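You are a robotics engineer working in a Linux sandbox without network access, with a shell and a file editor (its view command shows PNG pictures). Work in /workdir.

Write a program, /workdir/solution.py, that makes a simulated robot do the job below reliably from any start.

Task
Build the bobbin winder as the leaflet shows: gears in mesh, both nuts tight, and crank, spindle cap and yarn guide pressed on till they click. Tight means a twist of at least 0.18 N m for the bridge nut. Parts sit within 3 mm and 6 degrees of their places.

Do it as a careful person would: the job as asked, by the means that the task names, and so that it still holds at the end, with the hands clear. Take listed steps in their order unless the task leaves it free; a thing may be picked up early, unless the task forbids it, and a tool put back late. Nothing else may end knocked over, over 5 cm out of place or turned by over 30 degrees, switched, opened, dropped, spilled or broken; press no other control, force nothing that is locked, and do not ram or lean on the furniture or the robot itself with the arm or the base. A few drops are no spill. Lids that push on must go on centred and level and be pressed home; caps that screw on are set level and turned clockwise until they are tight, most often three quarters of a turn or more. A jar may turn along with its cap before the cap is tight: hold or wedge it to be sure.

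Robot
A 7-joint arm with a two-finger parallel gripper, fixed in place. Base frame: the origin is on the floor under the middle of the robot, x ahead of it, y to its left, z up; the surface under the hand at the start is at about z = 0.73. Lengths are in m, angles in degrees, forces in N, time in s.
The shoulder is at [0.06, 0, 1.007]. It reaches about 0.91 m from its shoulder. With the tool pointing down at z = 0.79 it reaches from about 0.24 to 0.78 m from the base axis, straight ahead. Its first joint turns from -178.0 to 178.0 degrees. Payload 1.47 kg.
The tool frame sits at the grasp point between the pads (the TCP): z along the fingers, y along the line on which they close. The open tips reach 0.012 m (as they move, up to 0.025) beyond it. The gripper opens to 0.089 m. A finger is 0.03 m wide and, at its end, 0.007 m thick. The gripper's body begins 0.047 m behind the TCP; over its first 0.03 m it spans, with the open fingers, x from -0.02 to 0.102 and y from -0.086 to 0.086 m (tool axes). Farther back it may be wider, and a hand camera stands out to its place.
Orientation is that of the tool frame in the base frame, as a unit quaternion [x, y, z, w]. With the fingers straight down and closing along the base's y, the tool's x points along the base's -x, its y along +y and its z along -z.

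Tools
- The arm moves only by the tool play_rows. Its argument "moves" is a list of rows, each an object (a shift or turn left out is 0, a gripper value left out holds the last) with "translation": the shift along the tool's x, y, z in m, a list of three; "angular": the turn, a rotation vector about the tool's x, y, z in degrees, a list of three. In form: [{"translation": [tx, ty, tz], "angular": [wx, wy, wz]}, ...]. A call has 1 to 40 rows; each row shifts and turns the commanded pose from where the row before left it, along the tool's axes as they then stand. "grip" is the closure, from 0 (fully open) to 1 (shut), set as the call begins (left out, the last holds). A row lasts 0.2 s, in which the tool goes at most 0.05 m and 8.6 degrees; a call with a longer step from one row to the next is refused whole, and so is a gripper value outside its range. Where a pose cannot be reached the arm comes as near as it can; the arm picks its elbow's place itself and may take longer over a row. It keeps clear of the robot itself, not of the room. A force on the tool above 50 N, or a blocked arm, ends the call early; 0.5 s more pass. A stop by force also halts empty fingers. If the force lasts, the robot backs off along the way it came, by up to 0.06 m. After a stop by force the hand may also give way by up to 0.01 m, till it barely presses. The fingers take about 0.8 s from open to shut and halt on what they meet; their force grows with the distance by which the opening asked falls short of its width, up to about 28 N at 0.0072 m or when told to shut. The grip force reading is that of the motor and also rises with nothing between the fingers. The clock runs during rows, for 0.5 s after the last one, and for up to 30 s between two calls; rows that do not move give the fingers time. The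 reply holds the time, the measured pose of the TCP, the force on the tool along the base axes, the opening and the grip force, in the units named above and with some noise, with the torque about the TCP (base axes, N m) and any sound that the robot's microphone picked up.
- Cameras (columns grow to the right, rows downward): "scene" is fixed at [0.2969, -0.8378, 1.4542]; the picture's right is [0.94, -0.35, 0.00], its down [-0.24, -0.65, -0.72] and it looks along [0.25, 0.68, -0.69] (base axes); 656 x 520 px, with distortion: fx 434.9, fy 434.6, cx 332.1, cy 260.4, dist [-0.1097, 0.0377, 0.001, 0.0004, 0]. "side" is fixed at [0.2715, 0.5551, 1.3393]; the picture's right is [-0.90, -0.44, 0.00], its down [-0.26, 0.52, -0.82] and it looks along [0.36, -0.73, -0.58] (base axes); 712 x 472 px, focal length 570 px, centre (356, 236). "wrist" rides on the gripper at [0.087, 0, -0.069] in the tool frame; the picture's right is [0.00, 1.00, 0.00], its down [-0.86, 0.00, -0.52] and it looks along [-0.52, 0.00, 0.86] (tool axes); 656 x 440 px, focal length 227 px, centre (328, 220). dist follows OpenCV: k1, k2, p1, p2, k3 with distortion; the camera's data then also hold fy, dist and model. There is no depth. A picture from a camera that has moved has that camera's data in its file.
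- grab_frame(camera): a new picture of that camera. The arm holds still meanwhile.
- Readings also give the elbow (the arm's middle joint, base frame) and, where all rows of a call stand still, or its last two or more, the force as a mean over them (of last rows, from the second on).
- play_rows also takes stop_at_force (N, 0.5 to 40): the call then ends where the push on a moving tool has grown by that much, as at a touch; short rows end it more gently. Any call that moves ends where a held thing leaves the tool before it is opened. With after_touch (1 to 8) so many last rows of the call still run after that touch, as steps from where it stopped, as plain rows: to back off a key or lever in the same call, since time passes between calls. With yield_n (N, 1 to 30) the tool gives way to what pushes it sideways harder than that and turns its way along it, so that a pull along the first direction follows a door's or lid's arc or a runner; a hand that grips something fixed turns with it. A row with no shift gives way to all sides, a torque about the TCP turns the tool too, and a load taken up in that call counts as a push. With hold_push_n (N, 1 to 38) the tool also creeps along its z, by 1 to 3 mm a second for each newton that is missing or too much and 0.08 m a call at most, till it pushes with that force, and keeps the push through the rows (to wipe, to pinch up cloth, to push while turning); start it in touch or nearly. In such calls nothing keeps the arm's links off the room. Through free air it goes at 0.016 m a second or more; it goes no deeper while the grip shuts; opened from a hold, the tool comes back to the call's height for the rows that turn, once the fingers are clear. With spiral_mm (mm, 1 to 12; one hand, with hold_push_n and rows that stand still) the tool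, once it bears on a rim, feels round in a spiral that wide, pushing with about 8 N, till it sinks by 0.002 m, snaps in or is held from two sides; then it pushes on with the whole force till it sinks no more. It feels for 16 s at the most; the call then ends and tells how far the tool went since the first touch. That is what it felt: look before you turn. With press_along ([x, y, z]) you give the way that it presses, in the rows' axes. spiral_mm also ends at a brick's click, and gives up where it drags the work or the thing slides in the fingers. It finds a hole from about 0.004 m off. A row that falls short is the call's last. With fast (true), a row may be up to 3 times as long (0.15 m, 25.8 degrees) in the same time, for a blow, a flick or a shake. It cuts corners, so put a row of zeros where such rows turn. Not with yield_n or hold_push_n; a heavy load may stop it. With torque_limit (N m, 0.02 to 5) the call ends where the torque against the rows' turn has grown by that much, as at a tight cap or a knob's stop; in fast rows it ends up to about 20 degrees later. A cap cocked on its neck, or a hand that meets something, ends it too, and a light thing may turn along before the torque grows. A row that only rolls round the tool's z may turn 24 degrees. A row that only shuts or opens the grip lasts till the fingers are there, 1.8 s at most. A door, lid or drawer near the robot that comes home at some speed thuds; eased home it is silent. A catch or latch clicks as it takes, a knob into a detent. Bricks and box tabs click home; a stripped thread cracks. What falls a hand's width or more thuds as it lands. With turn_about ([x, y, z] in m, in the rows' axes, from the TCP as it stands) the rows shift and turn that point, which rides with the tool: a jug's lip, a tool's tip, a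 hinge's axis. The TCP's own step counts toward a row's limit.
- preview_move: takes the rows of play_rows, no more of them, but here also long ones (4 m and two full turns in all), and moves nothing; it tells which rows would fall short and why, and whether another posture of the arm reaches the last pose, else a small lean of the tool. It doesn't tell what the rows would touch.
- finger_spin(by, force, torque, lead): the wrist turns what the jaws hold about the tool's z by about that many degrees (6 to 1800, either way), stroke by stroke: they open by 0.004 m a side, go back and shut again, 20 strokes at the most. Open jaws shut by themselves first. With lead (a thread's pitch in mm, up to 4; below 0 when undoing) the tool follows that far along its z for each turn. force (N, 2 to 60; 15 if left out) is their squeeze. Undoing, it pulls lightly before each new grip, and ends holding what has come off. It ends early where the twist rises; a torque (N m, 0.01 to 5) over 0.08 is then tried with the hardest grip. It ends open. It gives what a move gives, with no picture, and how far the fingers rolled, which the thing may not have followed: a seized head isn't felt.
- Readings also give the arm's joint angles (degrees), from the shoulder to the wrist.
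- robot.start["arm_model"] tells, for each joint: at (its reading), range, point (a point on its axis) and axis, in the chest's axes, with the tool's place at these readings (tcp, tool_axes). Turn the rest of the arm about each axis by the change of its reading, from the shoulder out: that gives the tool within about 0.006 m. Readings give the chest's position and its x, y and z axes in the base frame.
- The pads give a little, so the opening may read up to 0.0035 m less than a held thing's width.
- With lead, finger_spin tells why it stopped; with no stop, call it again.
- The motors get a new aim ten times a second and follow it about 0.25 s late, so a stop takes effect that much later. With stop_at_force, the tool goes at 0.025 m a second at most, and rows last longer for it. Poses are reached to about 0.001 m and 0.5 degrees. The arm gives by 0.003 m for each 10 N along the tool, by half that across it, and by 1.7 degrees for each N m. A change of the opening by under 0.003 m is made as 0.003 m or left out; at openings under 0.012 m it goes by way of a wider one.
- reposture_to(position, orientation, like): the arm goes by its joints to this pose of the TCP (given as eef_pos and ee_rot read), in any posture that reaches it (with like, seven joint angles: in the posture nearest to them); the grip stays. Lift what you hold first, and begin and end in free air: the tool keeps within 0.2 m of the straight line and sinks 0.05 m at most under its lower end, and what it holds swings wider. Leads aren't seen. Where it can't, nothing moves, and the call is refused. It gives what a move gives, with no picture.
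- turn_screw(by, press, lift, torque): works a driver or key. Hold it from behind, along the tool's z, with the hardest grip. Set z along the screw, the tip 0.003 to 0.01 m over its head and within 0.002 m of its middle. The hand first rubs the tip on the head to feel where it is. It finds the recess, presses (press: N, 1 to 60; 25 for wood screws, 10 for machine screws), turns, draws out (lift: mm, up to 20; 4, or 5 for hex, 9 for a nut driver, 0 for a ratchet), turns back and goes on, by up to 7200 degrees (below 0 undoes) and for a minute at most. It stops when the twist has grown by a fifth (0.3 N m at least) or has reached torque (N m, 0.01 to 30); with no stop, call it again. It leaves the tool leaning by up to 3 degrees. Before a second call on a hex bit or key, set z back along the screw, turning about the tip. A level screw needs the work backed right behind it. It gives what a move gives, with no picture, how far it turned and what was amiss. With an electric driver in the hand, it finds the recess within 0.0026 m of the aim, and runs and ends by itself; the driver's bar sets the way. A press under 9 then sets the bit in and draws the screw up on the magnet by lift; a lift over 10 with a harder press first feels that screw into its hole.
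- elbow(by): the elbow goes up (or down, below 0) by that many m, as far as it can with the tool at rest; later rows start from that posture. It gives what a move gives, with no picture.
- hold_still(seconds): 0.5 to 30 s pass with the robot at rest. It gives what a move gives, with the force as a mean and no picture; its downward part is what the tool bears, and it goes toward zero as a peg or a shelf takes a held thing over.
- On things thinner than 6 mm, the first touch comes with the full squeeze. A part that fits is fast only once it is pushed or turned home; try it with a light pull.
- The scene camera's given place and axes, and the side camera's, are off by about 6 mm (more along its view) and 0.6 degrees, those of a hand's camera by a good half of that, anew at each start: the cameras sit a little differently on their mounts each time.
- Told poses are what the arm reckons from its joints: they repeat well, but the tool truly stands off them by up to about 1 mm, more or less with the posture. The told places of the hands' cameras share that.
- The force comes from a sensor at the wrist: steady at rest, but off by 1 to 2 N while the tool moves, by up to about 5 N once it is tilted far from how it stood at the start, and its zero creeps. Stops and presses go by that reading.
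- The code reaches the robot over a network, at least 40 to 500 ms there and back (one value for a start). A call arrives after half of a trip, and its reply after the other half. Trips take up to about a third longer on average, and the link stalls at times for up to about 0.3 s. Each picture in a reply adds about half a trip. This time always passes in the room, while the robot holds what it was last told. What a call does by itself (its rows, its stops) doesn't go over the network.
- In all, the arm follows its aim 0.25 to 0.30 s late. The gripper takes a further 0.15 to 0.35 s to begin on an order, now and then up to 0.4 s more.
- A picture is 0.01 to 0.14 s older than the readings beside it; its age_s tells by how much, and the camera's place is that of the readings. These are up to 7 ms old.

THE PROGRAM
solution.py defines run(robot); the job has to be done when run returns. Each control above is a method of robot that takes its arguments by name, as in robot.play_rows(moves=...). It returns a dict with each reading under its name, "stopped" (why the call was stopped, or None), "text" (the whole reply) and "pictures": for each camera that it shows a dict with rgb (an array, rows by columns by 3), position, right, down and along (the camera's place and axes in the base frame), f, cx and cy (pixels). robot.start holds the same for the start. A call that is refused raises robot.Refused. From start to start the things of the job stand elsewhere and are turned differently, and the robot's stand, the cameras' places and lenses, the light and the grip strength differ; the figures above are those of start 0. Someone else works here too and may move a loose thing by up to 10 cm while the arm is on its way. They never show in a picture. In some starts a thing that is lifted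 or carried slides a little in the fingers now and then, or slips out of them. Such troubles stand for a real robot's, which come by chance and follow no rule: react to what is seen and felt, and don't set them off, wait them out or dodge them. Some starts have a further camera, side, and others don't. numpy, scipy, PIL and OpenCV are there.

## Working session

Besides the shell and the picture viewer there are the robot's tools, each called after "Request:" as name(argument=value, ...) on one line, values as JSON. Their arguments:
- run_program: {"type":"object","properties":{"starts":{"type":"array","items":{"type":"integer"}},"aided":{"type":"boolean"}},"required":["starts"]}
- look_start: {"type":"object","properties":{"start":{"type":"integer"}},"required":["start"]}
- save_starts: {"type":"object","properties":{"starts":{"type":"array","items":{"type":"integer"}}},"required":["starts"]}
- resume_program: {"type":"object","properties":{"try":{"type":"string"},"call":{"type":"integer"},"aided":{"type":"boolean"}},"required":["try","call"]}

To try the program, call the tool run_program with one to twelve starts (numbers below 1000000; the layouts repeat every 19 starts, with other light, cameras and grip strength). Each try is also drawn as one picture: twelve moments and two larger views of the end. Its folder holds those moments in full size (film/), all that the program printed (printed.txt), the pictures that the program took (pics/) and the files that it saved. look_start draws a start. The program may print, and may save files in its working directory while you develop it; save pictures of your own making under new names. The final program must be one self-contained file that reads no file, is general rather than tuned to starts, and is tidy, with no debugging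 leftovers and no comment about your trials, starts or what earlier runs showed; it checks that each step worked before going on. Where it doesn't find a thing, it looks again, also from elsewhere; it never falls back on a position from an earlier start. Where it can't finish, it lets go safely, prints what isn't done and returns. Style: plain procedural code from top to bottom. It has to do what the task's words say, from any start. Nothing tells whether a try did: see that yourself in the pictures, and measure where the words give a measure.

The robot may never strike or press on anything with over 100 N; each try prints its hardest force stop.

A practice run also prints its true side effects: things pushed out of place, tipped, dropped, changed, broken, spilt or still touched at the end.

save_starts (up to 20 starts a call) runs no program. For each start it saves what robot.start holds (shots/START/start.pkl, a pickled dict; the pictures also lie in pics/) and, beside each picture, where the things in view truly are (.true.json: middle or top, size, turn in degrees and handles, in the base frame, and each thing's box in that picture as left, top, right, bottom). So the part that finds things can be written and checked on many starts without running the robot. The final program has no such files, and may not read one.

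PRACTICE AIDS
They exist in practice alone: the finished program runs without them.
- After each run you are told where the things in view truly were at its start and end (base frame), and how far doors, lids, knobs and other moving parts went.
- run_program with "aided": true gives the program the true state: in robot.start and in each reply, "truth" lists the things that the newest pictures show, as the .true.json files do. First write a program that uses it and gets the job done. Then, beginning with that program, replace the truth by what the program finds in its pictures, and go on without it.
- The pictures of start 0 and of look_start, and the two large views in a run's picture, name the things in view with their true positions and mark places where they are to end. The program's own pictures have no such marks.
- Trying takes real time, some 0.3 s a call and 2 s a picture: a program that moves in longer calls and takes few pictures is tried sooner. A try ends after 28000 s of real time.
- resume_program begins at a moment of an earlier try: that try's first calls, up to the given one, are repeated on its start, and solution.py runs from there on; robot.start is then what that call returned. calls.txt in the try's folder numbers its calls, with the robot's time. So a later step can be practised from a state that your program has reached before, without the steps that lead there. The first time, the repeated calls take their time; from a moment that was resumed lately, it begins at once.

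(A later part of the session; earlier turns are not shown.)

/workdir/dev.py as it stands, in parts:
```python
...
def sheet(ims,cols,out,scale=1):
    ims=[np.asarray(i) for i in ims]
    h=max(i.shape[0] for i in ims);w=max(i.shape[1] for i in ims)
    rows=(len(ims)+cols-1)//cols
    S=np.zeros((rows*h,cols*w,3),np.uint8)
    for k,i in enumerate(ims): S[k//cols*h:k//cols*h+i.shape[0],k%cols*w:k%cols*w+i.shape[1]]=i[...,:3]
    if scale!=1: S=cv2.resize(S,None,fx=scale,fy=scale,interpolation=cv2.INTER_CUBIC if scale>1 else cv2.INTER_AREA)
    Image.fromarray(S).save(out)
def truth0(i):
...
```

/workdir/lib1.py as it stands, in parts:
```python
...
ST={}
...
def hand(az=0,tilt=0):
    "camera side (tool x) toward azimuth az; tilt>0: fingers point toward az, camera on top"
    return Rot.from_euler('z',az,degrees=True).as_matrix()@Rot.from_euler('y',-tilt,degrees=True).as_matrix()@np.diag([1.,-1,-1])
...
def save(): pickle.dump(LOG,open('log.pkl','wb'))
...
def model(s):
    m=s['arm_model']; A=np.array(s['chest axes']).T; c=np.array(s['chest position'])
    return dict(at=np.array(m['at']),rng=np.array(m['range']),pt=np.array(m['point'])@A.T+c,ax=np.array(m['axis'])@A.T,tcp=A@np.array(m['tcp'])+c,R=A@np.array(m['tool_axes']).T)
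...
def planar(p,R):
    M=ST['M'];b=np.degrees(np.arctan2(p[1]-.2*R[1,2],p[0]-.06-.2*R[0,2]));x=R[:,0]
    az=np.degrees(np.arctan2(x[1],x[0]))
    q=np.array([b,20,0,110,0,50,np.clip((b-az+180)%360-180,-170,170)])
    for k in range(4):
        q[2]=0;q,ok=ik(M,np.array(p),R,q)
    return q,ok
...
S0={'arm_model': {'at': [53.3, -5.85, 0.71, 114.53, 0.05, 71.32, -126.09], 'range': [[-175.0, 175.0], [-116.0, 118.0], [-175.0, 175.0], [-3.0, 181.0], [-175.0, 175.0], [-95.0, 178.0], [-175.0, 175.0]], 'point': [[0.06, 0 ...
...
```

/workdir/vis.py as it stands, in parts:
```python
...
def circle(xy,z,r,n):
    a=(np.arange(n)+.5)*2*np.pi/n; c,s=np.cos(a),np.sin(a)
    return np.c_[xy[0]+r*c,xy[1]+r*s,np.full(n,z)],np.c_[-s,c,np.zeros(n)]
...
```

```bash
cd /workdir && cat dev.py vis.py geo.py g_base.py g_parts.py; tail -n 40 solution.py; ls runs shots
```

```text
import numpy as np, json, pickle, cv2, glob, os
from PIL import Image
def loadpic(p):
    d=json.load(open(p[:-4]+'.json')); d['rgb']=np.array(Image.open(p).convert('RGB')); return d
def ray(c,u,v):
    x=(u-c['cx'])/c['f']; y=(v-c['cy'])/c.get('fy',c['f'])
    if 'dist' in c:
        K=np.array([[c['f'],0,c['cx']],[0,c.get('fy',c['f']),c['cy']],[0,0,1]])
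        x,y=cv2.undistortPoints(np.array([[[u,v]]],float),K,np.array(c['dist'],float))[0,0]
    d=np.array(c['along'])+x*np.array(c['right'])+y*np.array(c['down'])
    return np.array(c['position']),d/np.linalg.norm(d)
def tri(obs):
    A=np.zeros((3,3));b=np.zeros(3)
    for c,u,v in obs:
        o,d=ray(c,u,v); M=np.eye(3)-np.outer(d,d); A+=M;b+=M@o
    return np.linalg.solve(A,b)
def onz(c,u,v,z):
    o,d=ray(c,u,v); return o+d*(z-o[2])/d[2]
def sheet(ims,cols,out,scale=1):
    ims=[np.asarray(i) for i in ims]
    h=max(i.shape[0] for i in ims);w=max(i.shape[1] for i in ims)
    rows=(len(ims)+cols-1)//cols
    S=np.zeros((rows*h,cols*w,3),np.uint8)
    for k,i in enumerate(ims): S[k//cols*h:k//cols*h+i.shape[0],k%cols*w:k%cols*w+i.shape[1]]=i[...,:3]
    if scale!=1: S=cv2.resize(S,None,fx=scale,fy=scale,interpolation=cv2.INTER_CUBIC if scale>1 else cv2.INTER_AREA)
    Image.fromarray(S).save(out)
def truth0(i):
    T={}
    for c in ['scene','wrist','side']:
        try: d=json.load(open(f'shots/{i}/pics/000_{c}.true.json'))
        except: continue
        for t in d['things']:
            T.setdefault((t['name'],tuple(t['centre'])),t)
    return list(T.values())
import numpy as np, cv2
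from scipy.spatial.transform import Rotation as Rot
def cyl(z0,z1,r0,r1=None,x=0.,y=0.,col=None,solid=True):
    return dict(kind='cyl',lo=z0*1e-3,hi=z1*1e-3,r0=r0*1e-3,r1=(r0 if r1 is None else r1)*1e-3,xy=np.array([x,y])*1e-3,col=col)
def box(x0,x1,y0,y1,z0,z1,col=None):
    return dict(kind='box',lo=np.array([x0,y0,z0])*1e-3,hi=np.array([x1,y1,z1])*1e-3,col=col)
def hole(z,r,x=0.,y=0.):
    return dict(kind='hole',z=z*1e-3,r=r*1e-3,xy=np.array([x,y])*1e-3)
def teeth(z,n,root,tipr,wr,wt,phase=0.):
    return dict(kind='teeth',z=z*1e-3,n=n,root=root*1e-3,tip=tipr*1e-3,wr=wr*1e-3,wt=wt*1e-3,phase=phase)
def hidden(shape,P,eye,gap=2e-4):
    D=eye-P; L=np.linalg.norm(D,axis=1); D=D/L[:,None]; D=np.where(np.abs(D)<1e-9,1e-9,D)
    out=np.zeros(len(P),bool)
    for s in shape:
        if s['kind']=='box':
            a=(s['lo']+gap-P)/D; b=(s['hi']-gap-P)/D
            out|=np.maximum(np.minimum(a,b).max(1),0)<np.minimum(np.maximum(a,b).min(1),L)
        elif s['kind']=='cyl':
            a=(s['lo']-P[:,2])/D[:,2]; b=(s['hi']-P[:,2])/D[:,2]
            t0=np.maximum(np.minimum(a,b),gap); t1=np.minimum(np.maximum(a,b),L)
            k=(s['r1']-s['r0'])/(s['hi']-s['lo']); o=P[:,:2]-s['xy']
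            r=s['r0']-gap+k*(P[:,2]-s['lo']); dr=k*D[:,2]
            A=(D[:,:2]**2).sum(1)-dr**2; B=(o*D[:,:2]).sum(1)-r*dr; C=(o**2).sum(1)-r**2
            tm=np.clip(-B/np.where(np.abs(A)<1e-9,1e-9,A),t0,t1)
            out|=(t0<t1)&(np.min([A*t*t+2*B*t+C for t in (t0,t1,tm)],0)<0)
    return out
def circle(xy,z,r,n):
    a=(np.arange(n)+.5)*2*np.pi/n; c,s=np.cos(a),np.sin(a)
    return np.c_[xy[0]+r*c,xy[1]+r*s,np.full(n,z)],np.c_[-s,c,np.zeros(n)]
def segment(a,b,n):
    t=(np.arange(n)[:,None]+.5)/n
    return a+t*(b-a),np.tile((b-a)/np.linalg.norm(b-a),(n,1))
def edges(shape,eye,ref=None,step=1e-3):
    "ref: shape that fixes the sample counts"
    E=[];OK=[];ID=[]
    N=lambda l:max(1,int(round(l/step)))
    for i,(s,q) in enumerate(zip(shape,ref or shape)):
        n0=len(E)
        if s['kind']=='hole':
            E.append(circle(s['xy'],s['z'],s['r'],N(2*np.pi*q['r'])));OK.append(True)
        elif s['kind']=='teeth':
            for k in range(s['n']):
                Q=Rot.from_euler('z',s['phase']+360*k/s['n'],degrees=True).as_matrix()
                c=np.array([[s['root'],-s['wr'],s['z']],[s['tip'],-s['wt'],s['z']],[s['tip'],s['wt'],s['z']],[s['root'],s['wr'],s['z']]])@Q.T
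                for j,n in ((0,2),(1,1),(2,2)): E.append(segment(c[j],c[j+1],n));OK.append(True)
        elif s['kind']=='cyl':
            E+= [circle(s['xy'],s['lo'],s['r0'],N(2*np.pi*q['r0'])),circle(s['xy'],s['hi'],s['r1'],N(2*np.pi*q['r1']))];OK+=[True,True]
            d=eye[:2]-s['xy']; k=(s['r1']-s['r0'])/(s['hi']-s['lo'])
            c=(s['r0']+k*(eye[2]-s['lo']))/np.linalg.norm(d)
            for sg in (-1,1):
                a=np.arctan2(d[1],d[0])+sg*np.arccos(np.clip(c,-1,1)); u=np.array([np.cos(a),np.sin(a)])
                E.append(segment(np.r_[s['xy']+s['r0']*u,s['lo']],np.r_[s['xy']+s['r1']*u,s['hi']],N(q['hi']-q['lo'])));OK.append(abs(c)<.95)
        else:
            for ax in range(3):
                for u in (0,1):
                    for v in (0,1):
                        a=s['lo'].copy(); i1,i2=(ax+1)%3,(ax+2)%3
                        if u:a[i1]=s['hi'][i1]
                        if v:a[i2]=s['hi'][i2]
                        b=a.copy(); b[ax]=s['hi'][ax]
                        E.append(segment(a,b,N((q['hi'][ax]-q['lo'][ax])/2)));OK.append(True)
        ID+=[i]*(len(E)-n0)
    rep=[len(e[0]) for e in E]
    P=np.vstack([e[0] for e in E]);T=np.vstack([e[1] for e in E])
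    return P,T,np.repeat(OK,rep),np.repeat(ID,rep)
def campose(c,mount):
    "mount: 3 shift + 3 rotvec in camera axes"
    R=np.array([c['right'],c['down'],c['along']],float).T
    return np.array(c['position'],float)+R@mount[:3],R@Rot.from_rotvec(mount[3:6]).as_matrix()
def proj(c,cp,cR,P,fs=1.):
    X=(P-cp)@cR
    return X[:,:2]/X[:,2:]*c['f']*fs+[c['cx']-.5,c['cy']-.5]
def grads(c):
    if 'g' not in c:
        I=cv2.GaussianBlur(c['rgb'].astype(np.float32),(0,0),.6)
        c['g']=np.dstack([cv2.Scharr(I,-1,1,0),cv2.Scharr(I,-1,0,1)])/32
    return c['g']
def samp(img,uv):
    sh=uv.shape[:-1]; m=uv.reshape(-1,2).astype(np.float32); n=len(m)
    m=np.vstack([m,np.zeros((-n%256,2),np.float32)]).reshape(-1,256,2)
    if img.ndim==3 and img.shape[2]>4:
        r=np.dstack([cv2.remap(np.ascontiguousarray(img[...,k:k+3]),m,None,cv2.INTER_LINEAR) for k in (0,3)])
    else: r=cv2.remap(img,m,None,cv2.INTER_LINEAR)
    return r.reshape(m.shape[0]*256,-1)[:n].reshape(*sh,-1)
def profile(c,uv,nrm,offs):
    g=samp(grads(c),uv[:,None]+offs[None,:,None]*nrm[:,None])
    return np.linalg.norm(g[...,:3]*nrm[:,None,:1]+g[...,3:]*nrm[:,None,1:],axis=2)
def peaks(c,uv,nrm,k):
    offs=np.arange(-k-1,k+1.01,.5); R=profile(c,uv,nrm,offs)
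    j=2+np.argmax(R[:,2:-2]*np.exp(-.5*(offs[2:-2]/k)**2)*((R[:,2:-2]>=R[:,1:-3])&(R[:,2:-2]>=R[:,3:-1])),1); i=np.arange(len(uv))
    a,b,d=R[i,j-2],R[i,j],R[i,j+2]; den=np.minimum(a-2*b+d,-1e-3)
    ok=(b>=R[i,j-1])&(b>=R[i,j+1])
    return offs[j]+np.clip(.5*(a-d)/den,-.5,.5),ok*b**2/(b**2+8**2)
def tipz(w): return 0.012+np.sqrt(0.055**2-(0.035465-(0.0889-w)/2)**2)-0.042039
def fingers(w,grow=2):
    t=tipz(w)*1e3+grow;h=w*500
    S=[box(-30,30,-52,52,-150,-45)]
    for sg in (-1,1):
        for a,b,z0,z1 in ((h-grow,h+7+grow,t-42,t),(h,h+13+grow,t-50,t-6),(h,h+45,t-90,t-42)):
            S.append(box(-15-grow,15+grow,min(sg*a,sg*b),max(sg*a,sg*b),z0,z1))
    return S
from vis import *
from dev import *
from scipy.optimize import least_squares
np.set_printoptions(precision=4,suppress=True,linewidth=200)
def partpose(g):
    R=Rot.from_euler('ZYX',[g.get('yaw',0),g.get('pitch',0),g.get('roll',0)],degrees=True).as_matrix()
    return np.array([g['X'],g['Y'],g['Z']])*1e-3,R
def mount(g): return np.r_[[g.get(k,0)*1e-3 for k in ('mx','my','mz')],np.radians([g.get(k,0) for k in ('rx','ry','rz')])]
def pts(make,g,c,ref,step):
    p,R=partpose(g); cp,cR=campose(c,mount(g)); eye=(cp-p)@R
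    P,T,ok,ID=edges(make(g),eye,ref,step)
    return P,T,ok,ID,p,R,cp,cR,eye
def vis_pts(make,g,c,ref,step):
    P,T,ok,ID,p,R,cp,cR,eye=pts(make,g,c,ref,step)
    W=P@R.T+p; uv=proj(c,cp,cR,W,g.get('fs',1)); t=proj(c,cp,cR,W+1e-4*T@R.T,g.get('fs',1))-uv
    t/=np.linalg.norm(t,axis=1)[:,None]+1e-12
    ok=ok&~hidden(make(g),P,eye)&(uv[:,0]>5)&(uv[:,0]<650)&(uv[:,1]>5)&(uv[:,1]<400)&((W-cp)@cR[:,2]>0.02)
    if not g.get('nofing'): ok&=~hidden(fingers(c['opening']),(W-c['p'])@c['R'],(cp-c['p'])@c['R'])
    return uv,np.c_[-t[:,1],t[:,0]],ok,ID
def fitgeo(make,g,free,views,ks=(3,2,1.5,1.5),step=1e-3,prior=2.):
    g=dict(g)
    for k in ks:
        ref=make(g); M=[]
        for c in views:
            uv,n,ok,ID=vis_pts(make,g,c,ref,step)
            if ok.sum()<10: continue
            d,w=peaks(c,uv[ok],n[ok],k); M.append((c,ok,uv[ok]+d[:,None]*n[ok],n[ok],np.sqrt(w)))
        x0=np.array([g.get(f,0) for f in free],float)
        def res(x):
            h=dict(g);h.update(zip(free,x));out=[]
            for c,ok,tg,n,w in M:
                P,T,_,ID,p,R,cp,cR,eye=pts(make,h,c,ref,step)
                out.append(w*((proj(c,cp,cR,P[ok]@R.T+p,h.get('fs',1))-tg)*n).sum(1))
            return np.r_[np.concatenate(out),(x-x0)/prior]
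        s=least_squares(res,x0,loss='cauchy',f_scale=k/3,max_nfev=6,diff_step=None)
        g.update(zip(free,s.x))
    print('mad',np.median(np.abs(s.fun)).round(3),len(s.fun),' '.join(f'{f}={g[f]:.2f}' if f!='fs' else f'fs={g[f]:.4f}' for f in free))
    return g
def overlay(make,g,c,half=None,z=4,step=1e-3):
    uv,n,ok,ID=vis_pts(make,g,c,None,step)
    I=cv2.resize(c['rgb'],None,fx=z,fy=z,interpolation=cv2.INTER_CUBIC)
    for u,v in ((uv[ok]+.5)*z-.5): cv2.circle(I,(int(round(u)),int(round(v))),1 if z>5 else 0,(255,0,255),-1)
    if half:
        m=((uv[ok].min(0)+uv[ok].max(0))/2*z).astype(int) if ok.any() else np.array([328,220])*z
        h=half*z; I=np.pad(I,((h,h),(h,h),(0,0)))[m[1]:m[1]+2*h,m[0]:m[0]+2*h]
    return I
from geo import *
L=pickle.load(open('runs/003_start0/log.pkl','rb'))
B=[c for c in L if c['tag']=='base']
def plate(g): return [box(-g['W'],g['W'],-g['L'],g['L'],0,g['t'])]
def base(g):
    S=plate(g)
    for k in '234': S+=[cyl(g['t'],g['h']-g['c'],g['r'],y=g['y'+k],x=g['x']),cyl(g['h']-g['c'],g['h'],g['r'],g['rt'],y=g['y'+k],x=g['x'])]
    for k in '15': S+=[cyl(g['t'],g['hs0'],g['rs0'],y=g['y'+k],x=g['x']),cyl(g['hs0'],g['hs']-g['c'],g['rs'],y=g['y'+k],x=g['x']),cyl(g['hs']-g['c'],g['hs'],g['rs'],g['rst'],y=g['y'+k],x=g['x'])]
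    S+=[cyl(g['t'],g['sh'],g['sr'],x=g['sx'],y=g['sy']),hole(g['sh'],g['shr'],x=g['sx'],y=g['sy'])]
    S+=[cyl(g['t'],g['ph'],g['pr'],x=g['px'],y=g['py']),cyl(g['ph'],g['pph']-g['c'],g['ppr'],x=g['px'],y=g['py']),cyl(g['pph']-g['c'],g['pph'],g['ppr'],g['pprt'],x=g['px'],y=g['py'])]
    return S
if __name__=='__main__':
    g=dict(X=563,Y=-190,Z=730,W=52,L=155,t=8,h=40,c=1.5,r=3,rt=2,x=0,y1=134,y2=74,y3=12.5,y4=-40,y5=-81,hs0=56,rs0=3,hs=72,rs=4,rst=2.5,sh=26,sr=10,sx=28,sy=-130,shr=4,ph=36,pr=12,px=-28,py=-130,pph=64,ppr=4,pprt=2.5,fs=1)
    mt=['mx','my','mz','rx','ry','rz']
    g=fitgeo(plate,g,mt+['X','Y','yaw'],B,ks=(8,5,3),step=2e-3)
    g=fitgeo(plate,g,mt+['X','Y','yaw','t','W','L'],B,ks=(2,1.5),step=2e-3)
    fr=[k for k in g if k not in mt+['X','Y','yaw','Z','fs','t','W','L']]
    g=fitgeo(base,g,fr,B,ks=(5,3,2),step=1.5e-3)
    g=fitgeo(base,g,fr+mt+['X','Y','yaw','t','W','L'],B,ks=(1.5,1.5),step=1.5e-3)
    pickle.dump(g,open('g_base.pkl','wb'))
    sheet([overlay(base,g,B[i],z=4)[y*4:y*4+760,x*4:x*4+1600] for i,x,y in ((2,100,90),(0,60,90))],1,'v/a.png')
from geo import *
L=pickle.load(open('runs/004_start8/log.pkl','rb'))
def ring(g): return [cyl(0,g['H']-g['c'],g['r']),cyl(g['H']-g['c'],g['H'],g['r'],g['r']-g['c']),hole(g['H'],g['hr'])]
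def bob(g): return [cyl(0,g['t'],20),cyl(g['t'],66-g['t'],g['r']),cyl(66-g['t'],66,g['R']),hole(66,g['hr'])]
def dg(g): return [cyl(0,g['t'],g['ro']),teeth(g['t'],30,g['ro'],g['ti'],g['wr'],g['wt'],g['p1']),cyl(g['t'],g['t2'],g['ro2']),teeth(g['t2'],12,g['ro2'],g['ti2'],g['wr2'],g['wt2'],g['p2']),cyl(g['t2'],g['H'],g['r']),hole(g['H'],g['hr'])]
def lg(g): return [cyl(g['t']-8,g['t'],g['ro']),teeth(g['t'],36,g['ro'],g['ti'],g['wr'],g['wt'],g['p1']),cyl(g['t'],g['t2'],g['r']),cyl(g['t2'],g['H']-g['c'],g['r2']),cyl(g['H']-g['c'],g['H'],g['r2'],g['r3'])]
def sg(g): return [cyl(0,g['t'],g['ro']),teeth(g['t'],12,g['ro'],g['ti'],g['wr'],g['wt'],g['p1']),cyl(g['t'],g['t2'],g['r']),cyl(g['t2'],g['t3'],g['r2']),cyl(g['t3'],g['H'],g['r3'])]
def br(g): return [box(-g['L'],g['L'],-g['W'],g['W'],0,10),hole(10,g['r1'],x=g['x1']),hole(10,g['r2'],x=g['x2']),hole(10,g['r2'],x=g['x3']),hole(10,g['r1'],x=g['x4'])]
def gd(g): return [cyl(-33,g['a'],g['r0']),cyl(g['a'],g['b'],g['r1']),cyl(g['b'],g['c'],g['r1'],g['r2']),cyl(g['c'],g['d'],g['r2'],g['r3']),cyl(g['d'],33,g['r3'],g['r4'])]
M={};ims=[]
def run(n,make,g,fixed=(),first=(),**pose):
    V=[c for c in L if c['tag']==n];t=V[0]['thing']
    G=dict(X=t['centre'][0]*1e3,Y=t['centre'][1]*1e3,Z=730,yaw=t['yaw']);G.update(pose);G.update(M);G.update(g)
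    print(n,t['centre'],t['yaw'])
    G=fitgeo(make,G,['X','Y','mx','my']+list(first),V,ks=(6,4,2),prior=5)
    G=fitgeo(make,G,['X','Y','mx','my']+[k for k in g if k not in fixed],V,ks=(3,2,1.5,1.5))
    h={'bridge':70,'large gear':75,'double gear':75,'spindle gear':70,'yarn guide':70,'wooden bobbin':70}.get(n,38)
    ims.append(cv2.resize(overlay(make,G,V[2],h,z=6 if h<40 else 3),(450,450),interpolation=cv2.INTER_AREA))
    return G
if __name__=='__main__':
    V=[c for c in L if c['tag']=='bridge'];t=V[0]['thing']
    g=dict(X=700,Y=45,Z=730,yaw=-98,L=122,W=18,r1=3.3,r2=9,x1=-108.5,x2=-45.5,x3=67,x4=108.5)
    g=fitgeo(br,g,['X','Y','mx','my','mz'],V,ks=(8,5,3,2),prior=2);g=fitgeo(br,g,['X','Y','mx','my','mz','rx','ry','rz'],V,ks=(2,2),prior=2)
    M.update({k:g[k] for k in ('mx','my','mz','rx','ry','rz')})
    run('bridge',br,dict(L=122,W=18,r1=3.3,r2=9,x1=-108.5,x2=-45.5,x3=67,x4=108.5),first=['yaw'])
    run('tension weight',ring,dict(H=18,c=2,r=12,hr=3.3),['H'])
    run('bridge nut',ring,dict(H=12,c=.6,r=13,hr=3),['H'])
    run('drive collar',ring,dict(H=12,c=1,r=15,hr=4.3),['H'])
    run('wooden bobbin',bob,dict(t=4,r=7,R=20,hr=4.3))
    run('double gear',dg,dict(t=9,ro=34.5,ti=39.5,wr=2.2,wt=.8,p1=0,t2=24,ro2=12,ti2=17,wr2=2,wt2=.7,p2=0,H=37,r=9,hr=3),['H'])
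    run('large gear',lg,dict(t=22.5,ro=42,ti=47,wr=2.2,wt=.8,p1=0,t2=66,r=8,H=77,r2=5,r3=3.5,c=2),['H'])
    run('spindle gear',sg,dict(t=9,ro=12,ti=17,wr=2,wt=.7,p1=0,t2=50,r=8,t3=130,r2=4,H=141,r3=2.5),['H'])
    run('yarn guide',gd,dict(a=-21,r0=2.8,b=11,r1=8,c=19,r2=4,d=28,r3=9,r4=5),first=['yaw'],Z=738.5,pitch=89,yaw=-101+90)
    sheet(ims,3,'v/a.png')
    ST['b']=np.array([0.563,0.21])
def th(n,k=0): return [t for t in ST['all'] if t['name']==n][k]
def release(robot,w):
    r=grip(robot,w,3);up(robot,.95)

S0={'arm_model': {'at': [53.3, -5.85, 0.71, 114.53, 0.05, 71.32, -126.09], 'range': [[-175.0, 175.0], [-116.0, 118.0], [-175.0, 175.0], [-3.0, 181.0], [-175.0, 175.0], [-95.0, 178.0], [-175.0, 175.0]], 'point': [[0.06, 0.0, 0.0], [0.06, 0.0, 0.0], [0.0422, -0.0239, 0.2915], [0.0728, 0.0183, 0.2968], [0.2781, 0.3009, 0.2605], [0.2781, 0.3009, 0.2605], [0.3229, 0.3623, 0.1635]], 'axis': [[0.0, 0.0, 1.0], [-0.8018, 0.5976, 0.0], [-0.0609, -0.0817, 0.9948], [-0.8091, 0.5877, -0.0013], [0.5571, 0.7662, -0.3203], [-0.8089, 0.5879, -0.0004], [0.0004, -0.0002, -1.0]], 'slides': [False, False, False, False, False, False, False], 'tcp': [0.3229, 0.3623, 0.0138], 'tool_axes': [[-1.0, -0.0013, -0.0004], [-0.0013, 1.0, -0.0002], [0.0004, -0.0002, -1.0]]}, 'chest axes': [[1.0, 0.0004, 0.0], [-0.0004, 1.0, 0.0], [0.0, 0.0, 1.0]], 'chest position': [0.0, -0.0001, 1.0069]}
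T14=[{'name': 'spindle gear', 'centre': [0.446, 0.381, 0.8], 'size': [0.033, 0.033, 0.141], 'yaw': 62.0, 'tilt': 0, 'foot_top_z': [0.73, 0.871], 'box': [315, 309, 337, 383]}, {'name': 'double gear', 'centre': [0.425, 0.467, 0.748], 'size': [0.079, 0.079, 0.037], 'yaw': -176.0, 'tilt': 0, 'foot_top_z': [0.73, 0.767], 'box': [294, 395, 348, 444]}, {'name': 'large gear', 'centre': [0.41, 0.255, 0.768], 'size': [0.094, 0.094, 0.077], 'yaw': 92.0, 'tilt': 0, 'foot_top_z': [0.73, 0.807], 'box': [339, 292, 393, 340]}, {'name': 'spacer', 'centre': [0.548, 0.491, 0.749], 'size': [0.018, 0.018, 0.038], 'yaw': -163.0, 'tilt': 0, 'foot_top_z': [0.73, 0.768], 'box': [229, 392, 244, 417]}, {'name': 'spacer', 'centre': [0.58, 0.417, 0.749], 'size': [0.018, 0.018, 0.038], 'yaw': -88.0, 'tilt': 0, 'foot_top_z': [0.73, 0.768], 'box': [232, 351, 246, 375]}, {'name': 'bridge', 'centre': [0.692, 0.243, 0.735], 'size': [0.244, 0.036, 0.01], 'yaw': -108.0, 'tilt': 0, 'foot_top_z': [0.73, 0.74], 'box': [171, 254, 274, 331]}, {'name': 'drive collar', 'centre': [0.596, -0.065, 0.736], 'size': [0.03, 0.03, 0.012], 'yaw': -32.0, 'tilt': 0, 'foot_top_z': [0.73, 0.742], 'box': [315, 212, 328, 223]}, {'name': 'wooden bobbin', 'centre': [0.74, -0.079, 0.763], 'size': [0.04, 0.04, 0.066], 'yaw': 134.0, 'tilt': 0, 'foot_top_z': [0.73, 0.796], 'box': [258, 180, 276, 211]}, {'name': 'tension disc', 'centre': [0.454, 0.168, 0.734], 'size': [0.032, 0.032, 0.009], 'yaw': 19.0, 'tilt': 0, 'foot_top_z': [0.73, 0.739], 'box': [346, 283, 363, 296]}, {'name': 'tension weight', 'centre': [0.757, -0.149, 0.739], 'size': [0.024, 0.024, 0.018], 'yaw': 115.0, 'tilt': 0, 'foot_top_z': [0.73, 0.748], 'box': [270, 185, 278, 195]}, {'name': 'bridge nut', 'centre': [0.472, -0.087, 0.736], 'size': [0.026, 0.026, 0.012], 'yaw':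 108.0, 'tilt': 0, 'foot_top_z': [0.73, 0.742], 'box': [369, 216, 380, 224]}, {'name': 'bridge nut', 'centre': [0.483, -0.145, 0.736], 'size': [0.026, 0.026, 0.012], 'yaw': -139.0, 'tilt': 0, 'foot_top_z': [0.73, 0.742], 'box': [370, 203, 381, 211]}, {'name': 'crank', 'centre': [0.847, -0.117, 0.741], 'size': [0.064, 0.024, 0.04], 'yaw': 24.0, 'tilt': 90, 'foot_top_z': [0.726, 0.755], 'box': [225, 185, 248, 198]}, {'name': 'spindle cap', 'centre': [0.436, 0.063, 0.739], 'size': [0.022, 0.022, 0.018], 'yaw': -162.0, 'tilt': 0, 'foot_top_z': [0.73, 0.748], 'box': [370, 253, 380, 265]}, {'name': 'yarn guide', 'centre': [0.543, -0.268, 0.738], 'size': [0.018, 0.018, 0.066], 'yaw': -114.0, 'tilt': 89, 'foot_top_z': [0.727, 0.75], 'box': [352, 175, 375, 186]}, {'name': 'winder base', 'centre': [0.563, 0.21, 0.766], 'size': [0.31, 0.104, 0.072], 'yaw': -90.0, 'tilt': 0, 'foot_top_z': [0.73, 0.802], 'box': [235, 230, 342, 356]}]

def begin(robot):
    note(robot.start); ST['all']=[dict(t) for t in T14];ST['M']=model(S0)
    ST['b']=np.array([0.563,0.21])
def moved(t,xy,z0):
    h=t['foot_top_z'][1]-t['foot_top_z'][0];t['centre']=[xy[0],xy[1],.73+z0+h/2];t['foot_top_z']=[.73+z0,.73+z0+h]
def roll(robot,deg,**k):
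    n=int(np.ceil(abs(deg)/k.pop('astep',8)));r=note(robot.play_rows(moves=[{'angular':[0,0,deg/n]}]*n,**k));sh('roll %g'%deg,r);return r
def u(a): return np.array([np.cos(np.radians(a)),np.sin(np.radians(a)),0])
def now(n): return [t for t in ST['truth'] if t['name']==n][0]
def tcp_for(C,R,w,depth,px=0): return np.array(C)-R[:,2]*(tip(w)-depth)-R[:,0]*px
def take(robot,p,R,wo):
    up(robot,.97);grip(robot,wo,1);a=p-R[:,2]*.04
    hi=np.array([a[0],a[1],.95]);
    if np.hypot(hi[0]-.06,hi[1])>.72: hi[:2]*=.93
    jump(robot,hi,R);fine(robot,a,R);fine(robot,p-R[:,2]*.012,R);snap(robot,'wrist','pre')
    go(robot,p,R,step=.004,stop_at_force=6);ST['grasp']=ST['p'].copy();sh('took',grip(robot,0,3))
def lower(robot,d,f=4,step=.002,tag='lower'):
    r=go(robot,ST['p']-[0,0,d],ST['R'],step=step,stop_at_force=f,still=2);sh(tag,r);return r
def press(robot,xy,ztop,az,f):
    up(robot,.97);grip(robot,0,1);jump(robot,[*xy,.97],hand(az));fine(robot,[*xy,.73+ztop+.0245+.006],hand(az));ST['grasp']=np.array([0,0,.7545])
    probe(robot,.025,3,tag='touch')
    for F in f: sh('press %d'%F,note(robot.play_rows(moves=[Z]*6,hold_push_n=F)))
    up(robot,.97)
def run(robot):
    note(robot.start);ST['M']=model(robot.start)
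    up(robot,max(ST['p'][2],1.0));grip(robot,.0889,1)
    cols=[-52,-26,0,26,52]
    if ST['p'][1]>0: cols=cols[::-1]
    for r,z,tilt,cs in ((.34,.99,10,cols),(.62,.99,30,[c*.85 for c in cols[::-1]])):
        for a in cs:
            jump(robot,np.array([.06,0,z])+r*u(a),hand(a,tilt));snap(robot,'wrist','survey')
    save()
runs:
002_start0
003_start0
004_start8
005_start14
006_start14
007_start14
008_start14
009_start14
010_start14
011_start14
012_start14
013_start14
014_start14
015_start2

shots:
0
1
10
11
12
13
14
15
16
17
18
2
3
4
5
6
7
8
9
```

View /workdir/start0/pics/000_scene.png

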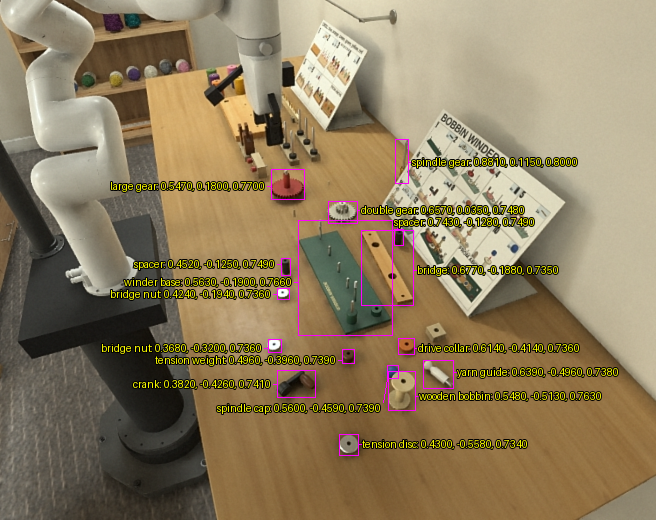

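```bash
cd /workdir && python -c "
from dev import *
L=pickle.load(open('runs/015_start2/log.pkl','rb'))
sheet([c['rgb'] for c in L],3,'v/a.png')
for i in range(19):
    T=truth0(i); b=[t for t in T if t['name']=='winder base'][0]['centre']
    print(i,len(T),b[:2],' '.join('%s(%.2f,%.2f)'%(t['name'].replace(' ','')[-6:],t['centre'][0],t['centre'][1]) for t in T if np.hypot(t['centre'][0]-.06,t['centre'][1])>.70))
"
```

```text
0 16 [0.563, -0.19] legear(0.88,0.12) bobbin(0.55,-0.51) nguide(0.64,-0.50)
1 16 [0.613, -0.04] spacer(0.64,0.41) bobbin(0.74,-0.43) dgenut(0.83,-0.29)Traceback (most recent call last):
  File "<string>", line 6, in <module>
    T=truth0(i); b=[t for t in T if t['name']=='winder base'][0]['centre']
                   ~~~~~~~~~~~~~~~~~~~~~~~~~~~~~~~~~~~~~~~~~~^^^
IndexError: list index out of range
```

View /workdir/v/a.png

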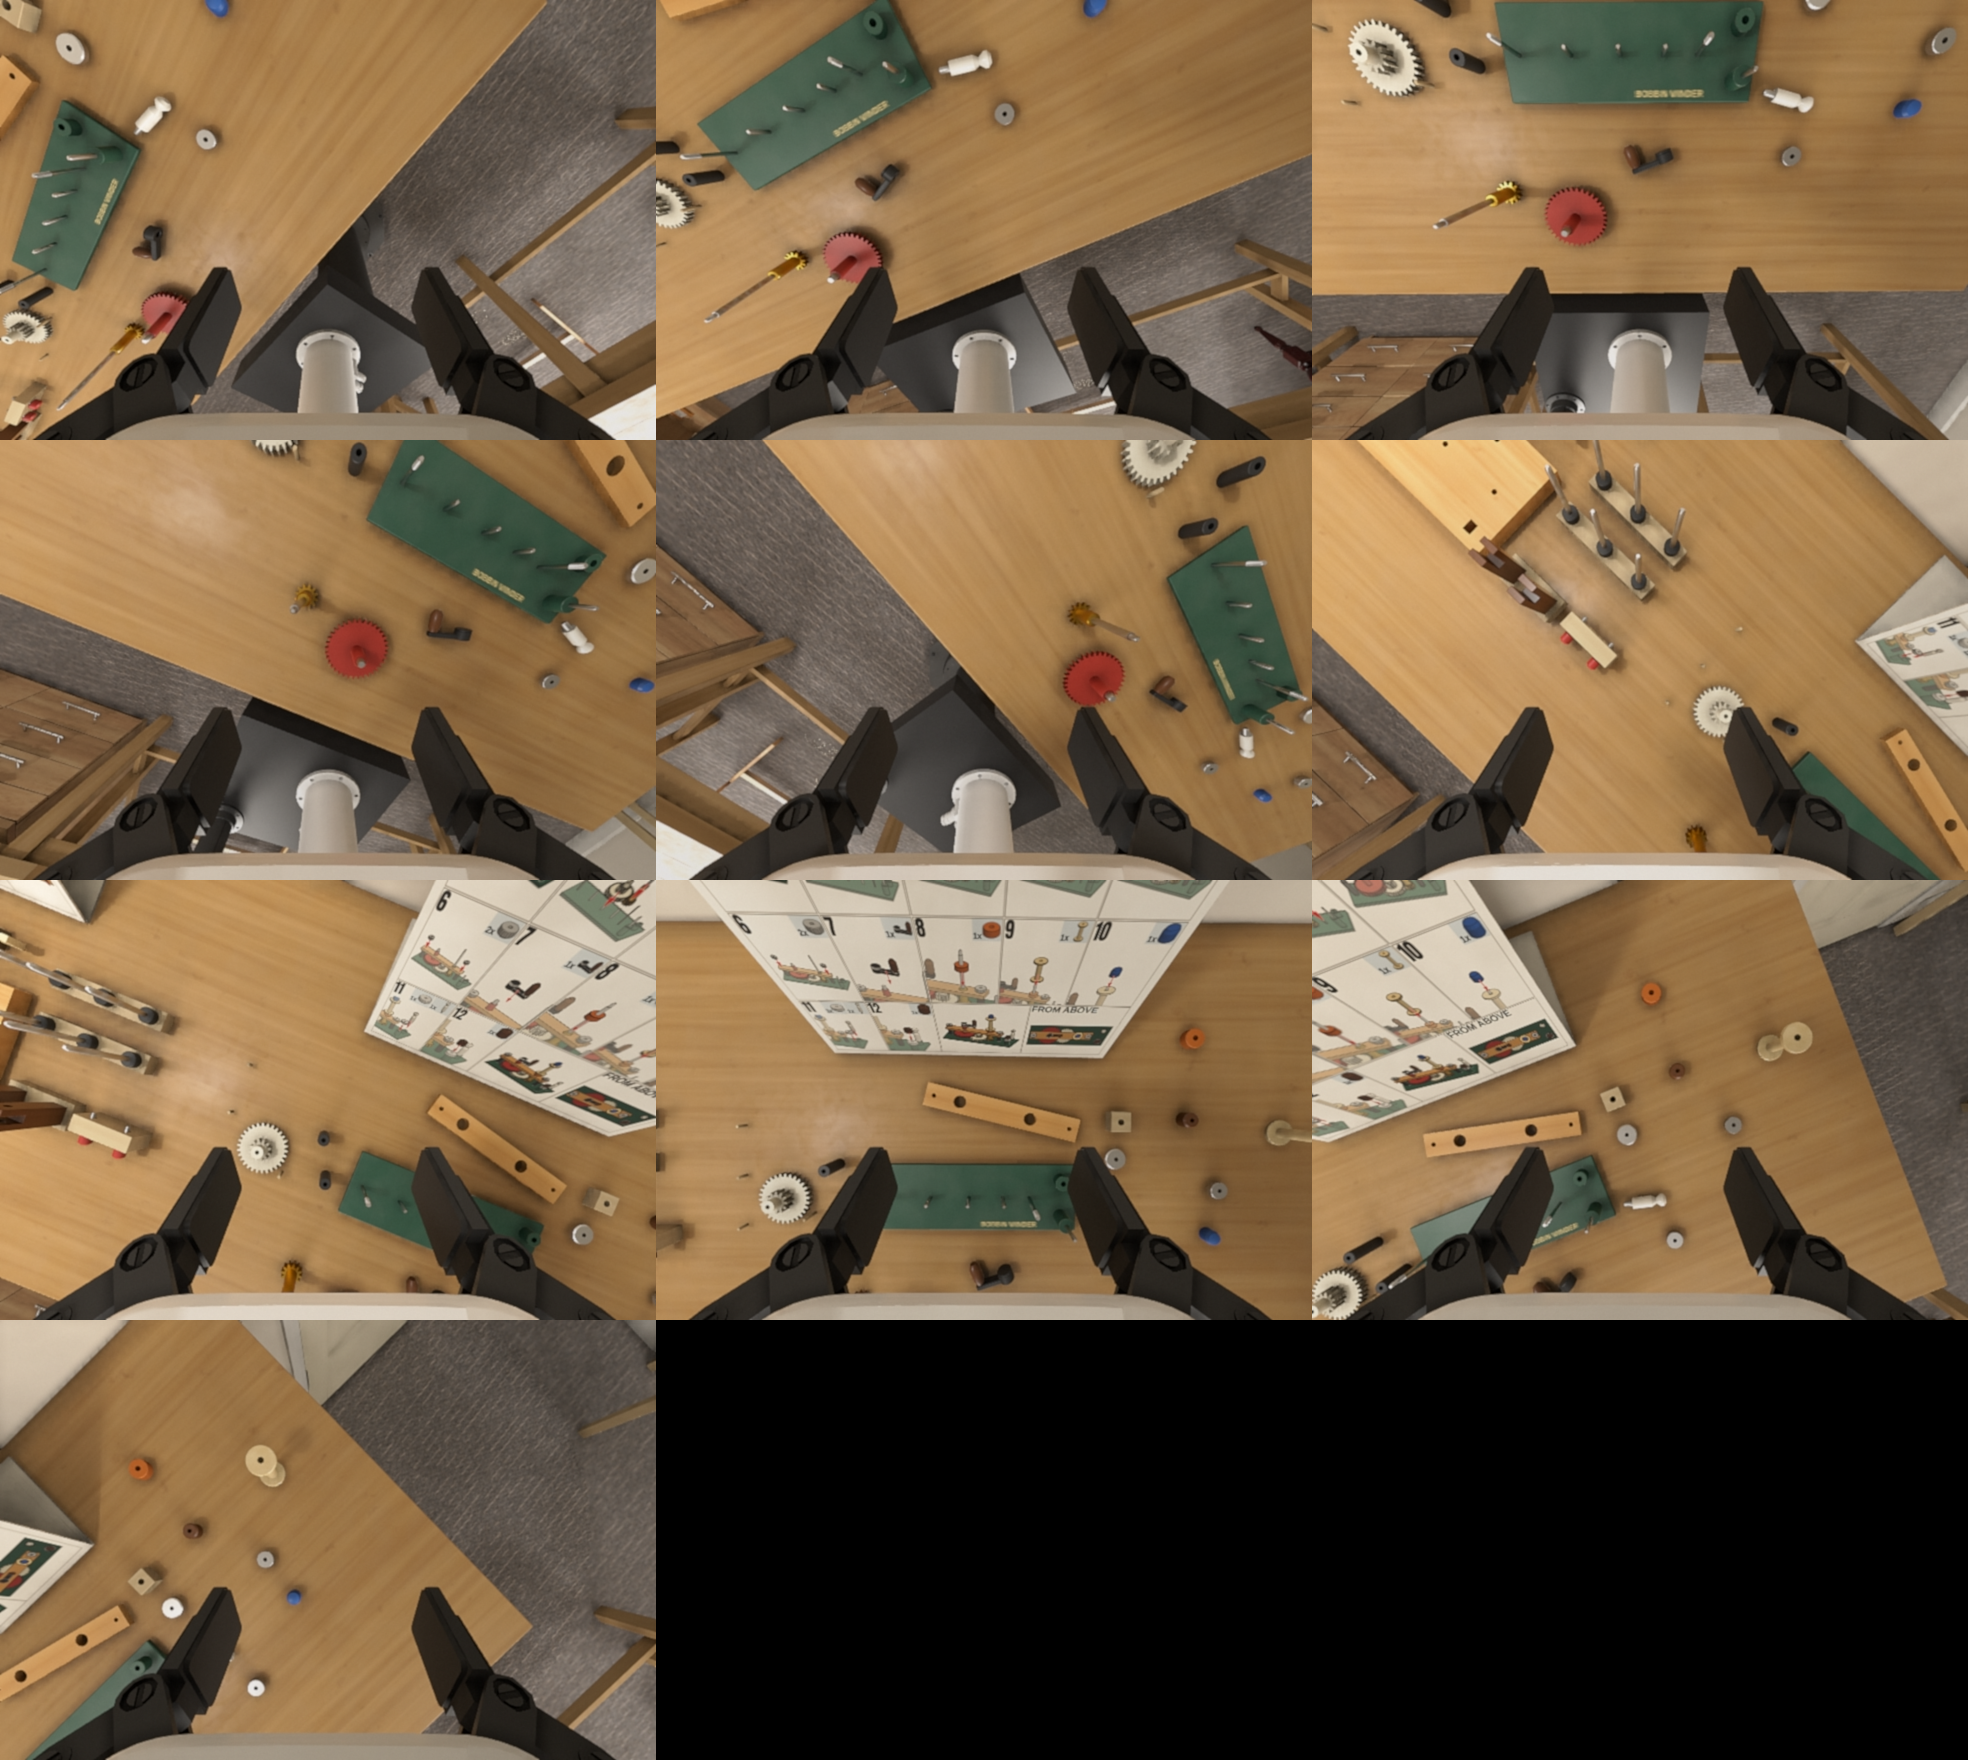

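```bash
cd /workdir && cat > t.py <<'E'
from dev import *
from lib1 import *
import lib1
I=np.full((700,1000,3),255,np.uint8)
def px(x,y): return int(500-y*650),int(700-x*650)
for r in (.3,.4,.5,.6,.71,.8,.9): cv2.circle(I,px(.06,0),int(r*650),(200,200,200),1)
cols={}
for i in range(19):
    for t in truth0(i):
        n=t['name'];c=cols.setdefault(n,tuple(int(v) for v in np.random.RandomState(len(cols)+3).randint(0,220,3)))
        cv2.circle(I,px(*t['centre'][:2]),4,c,-1)
        if np.hypot(t['centre'][0]-.06,t['centre'][1])>.71: cv2.putText(I,n.split()[-1][:4]+n[0]+str(i),px(*t['centre'][:2]),0,.35,(0,0,0))
Image.fromarray(I).save('v/a.png')
ST['M']=model(S0)
for r,z,t in ((.36,.99,30),(.38,.97,30),(.34,.97,25),(.62,.99,30),(.66,.97,30)):
    print(r,z,t,planar(np.array([.06+r,0,z]),hand(0,t)))
E
python t.py
```

```text
0.36 0.99 30 (array([  0.0006, -44.9305,   0.    , 161.8104,  -0.0167,  33.1247,   0.0355]), True)
0.38 0.97 30 (array([ -0.001 , -37.6186,   0.    , 161.2818,  -0.0209,  26.3404,   0.0375]), True)
0.34 0.97 25 (array([  0.0027, -45.7662,   0.    , 162.928 ,  -0.0122,  37.8429,   0.0337]), True)
0.62 0.99 30 (array([ -0.0025,   9.7196,   0.    , 113.2158,  -0.0135,  27.0692,   0.019 ]), True)
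0.66 0.97 30 (array([ -0.0035,  18.3048,   0.    , 104.9369,  -0.0105,  26.7629,   0.0159]), True)
```

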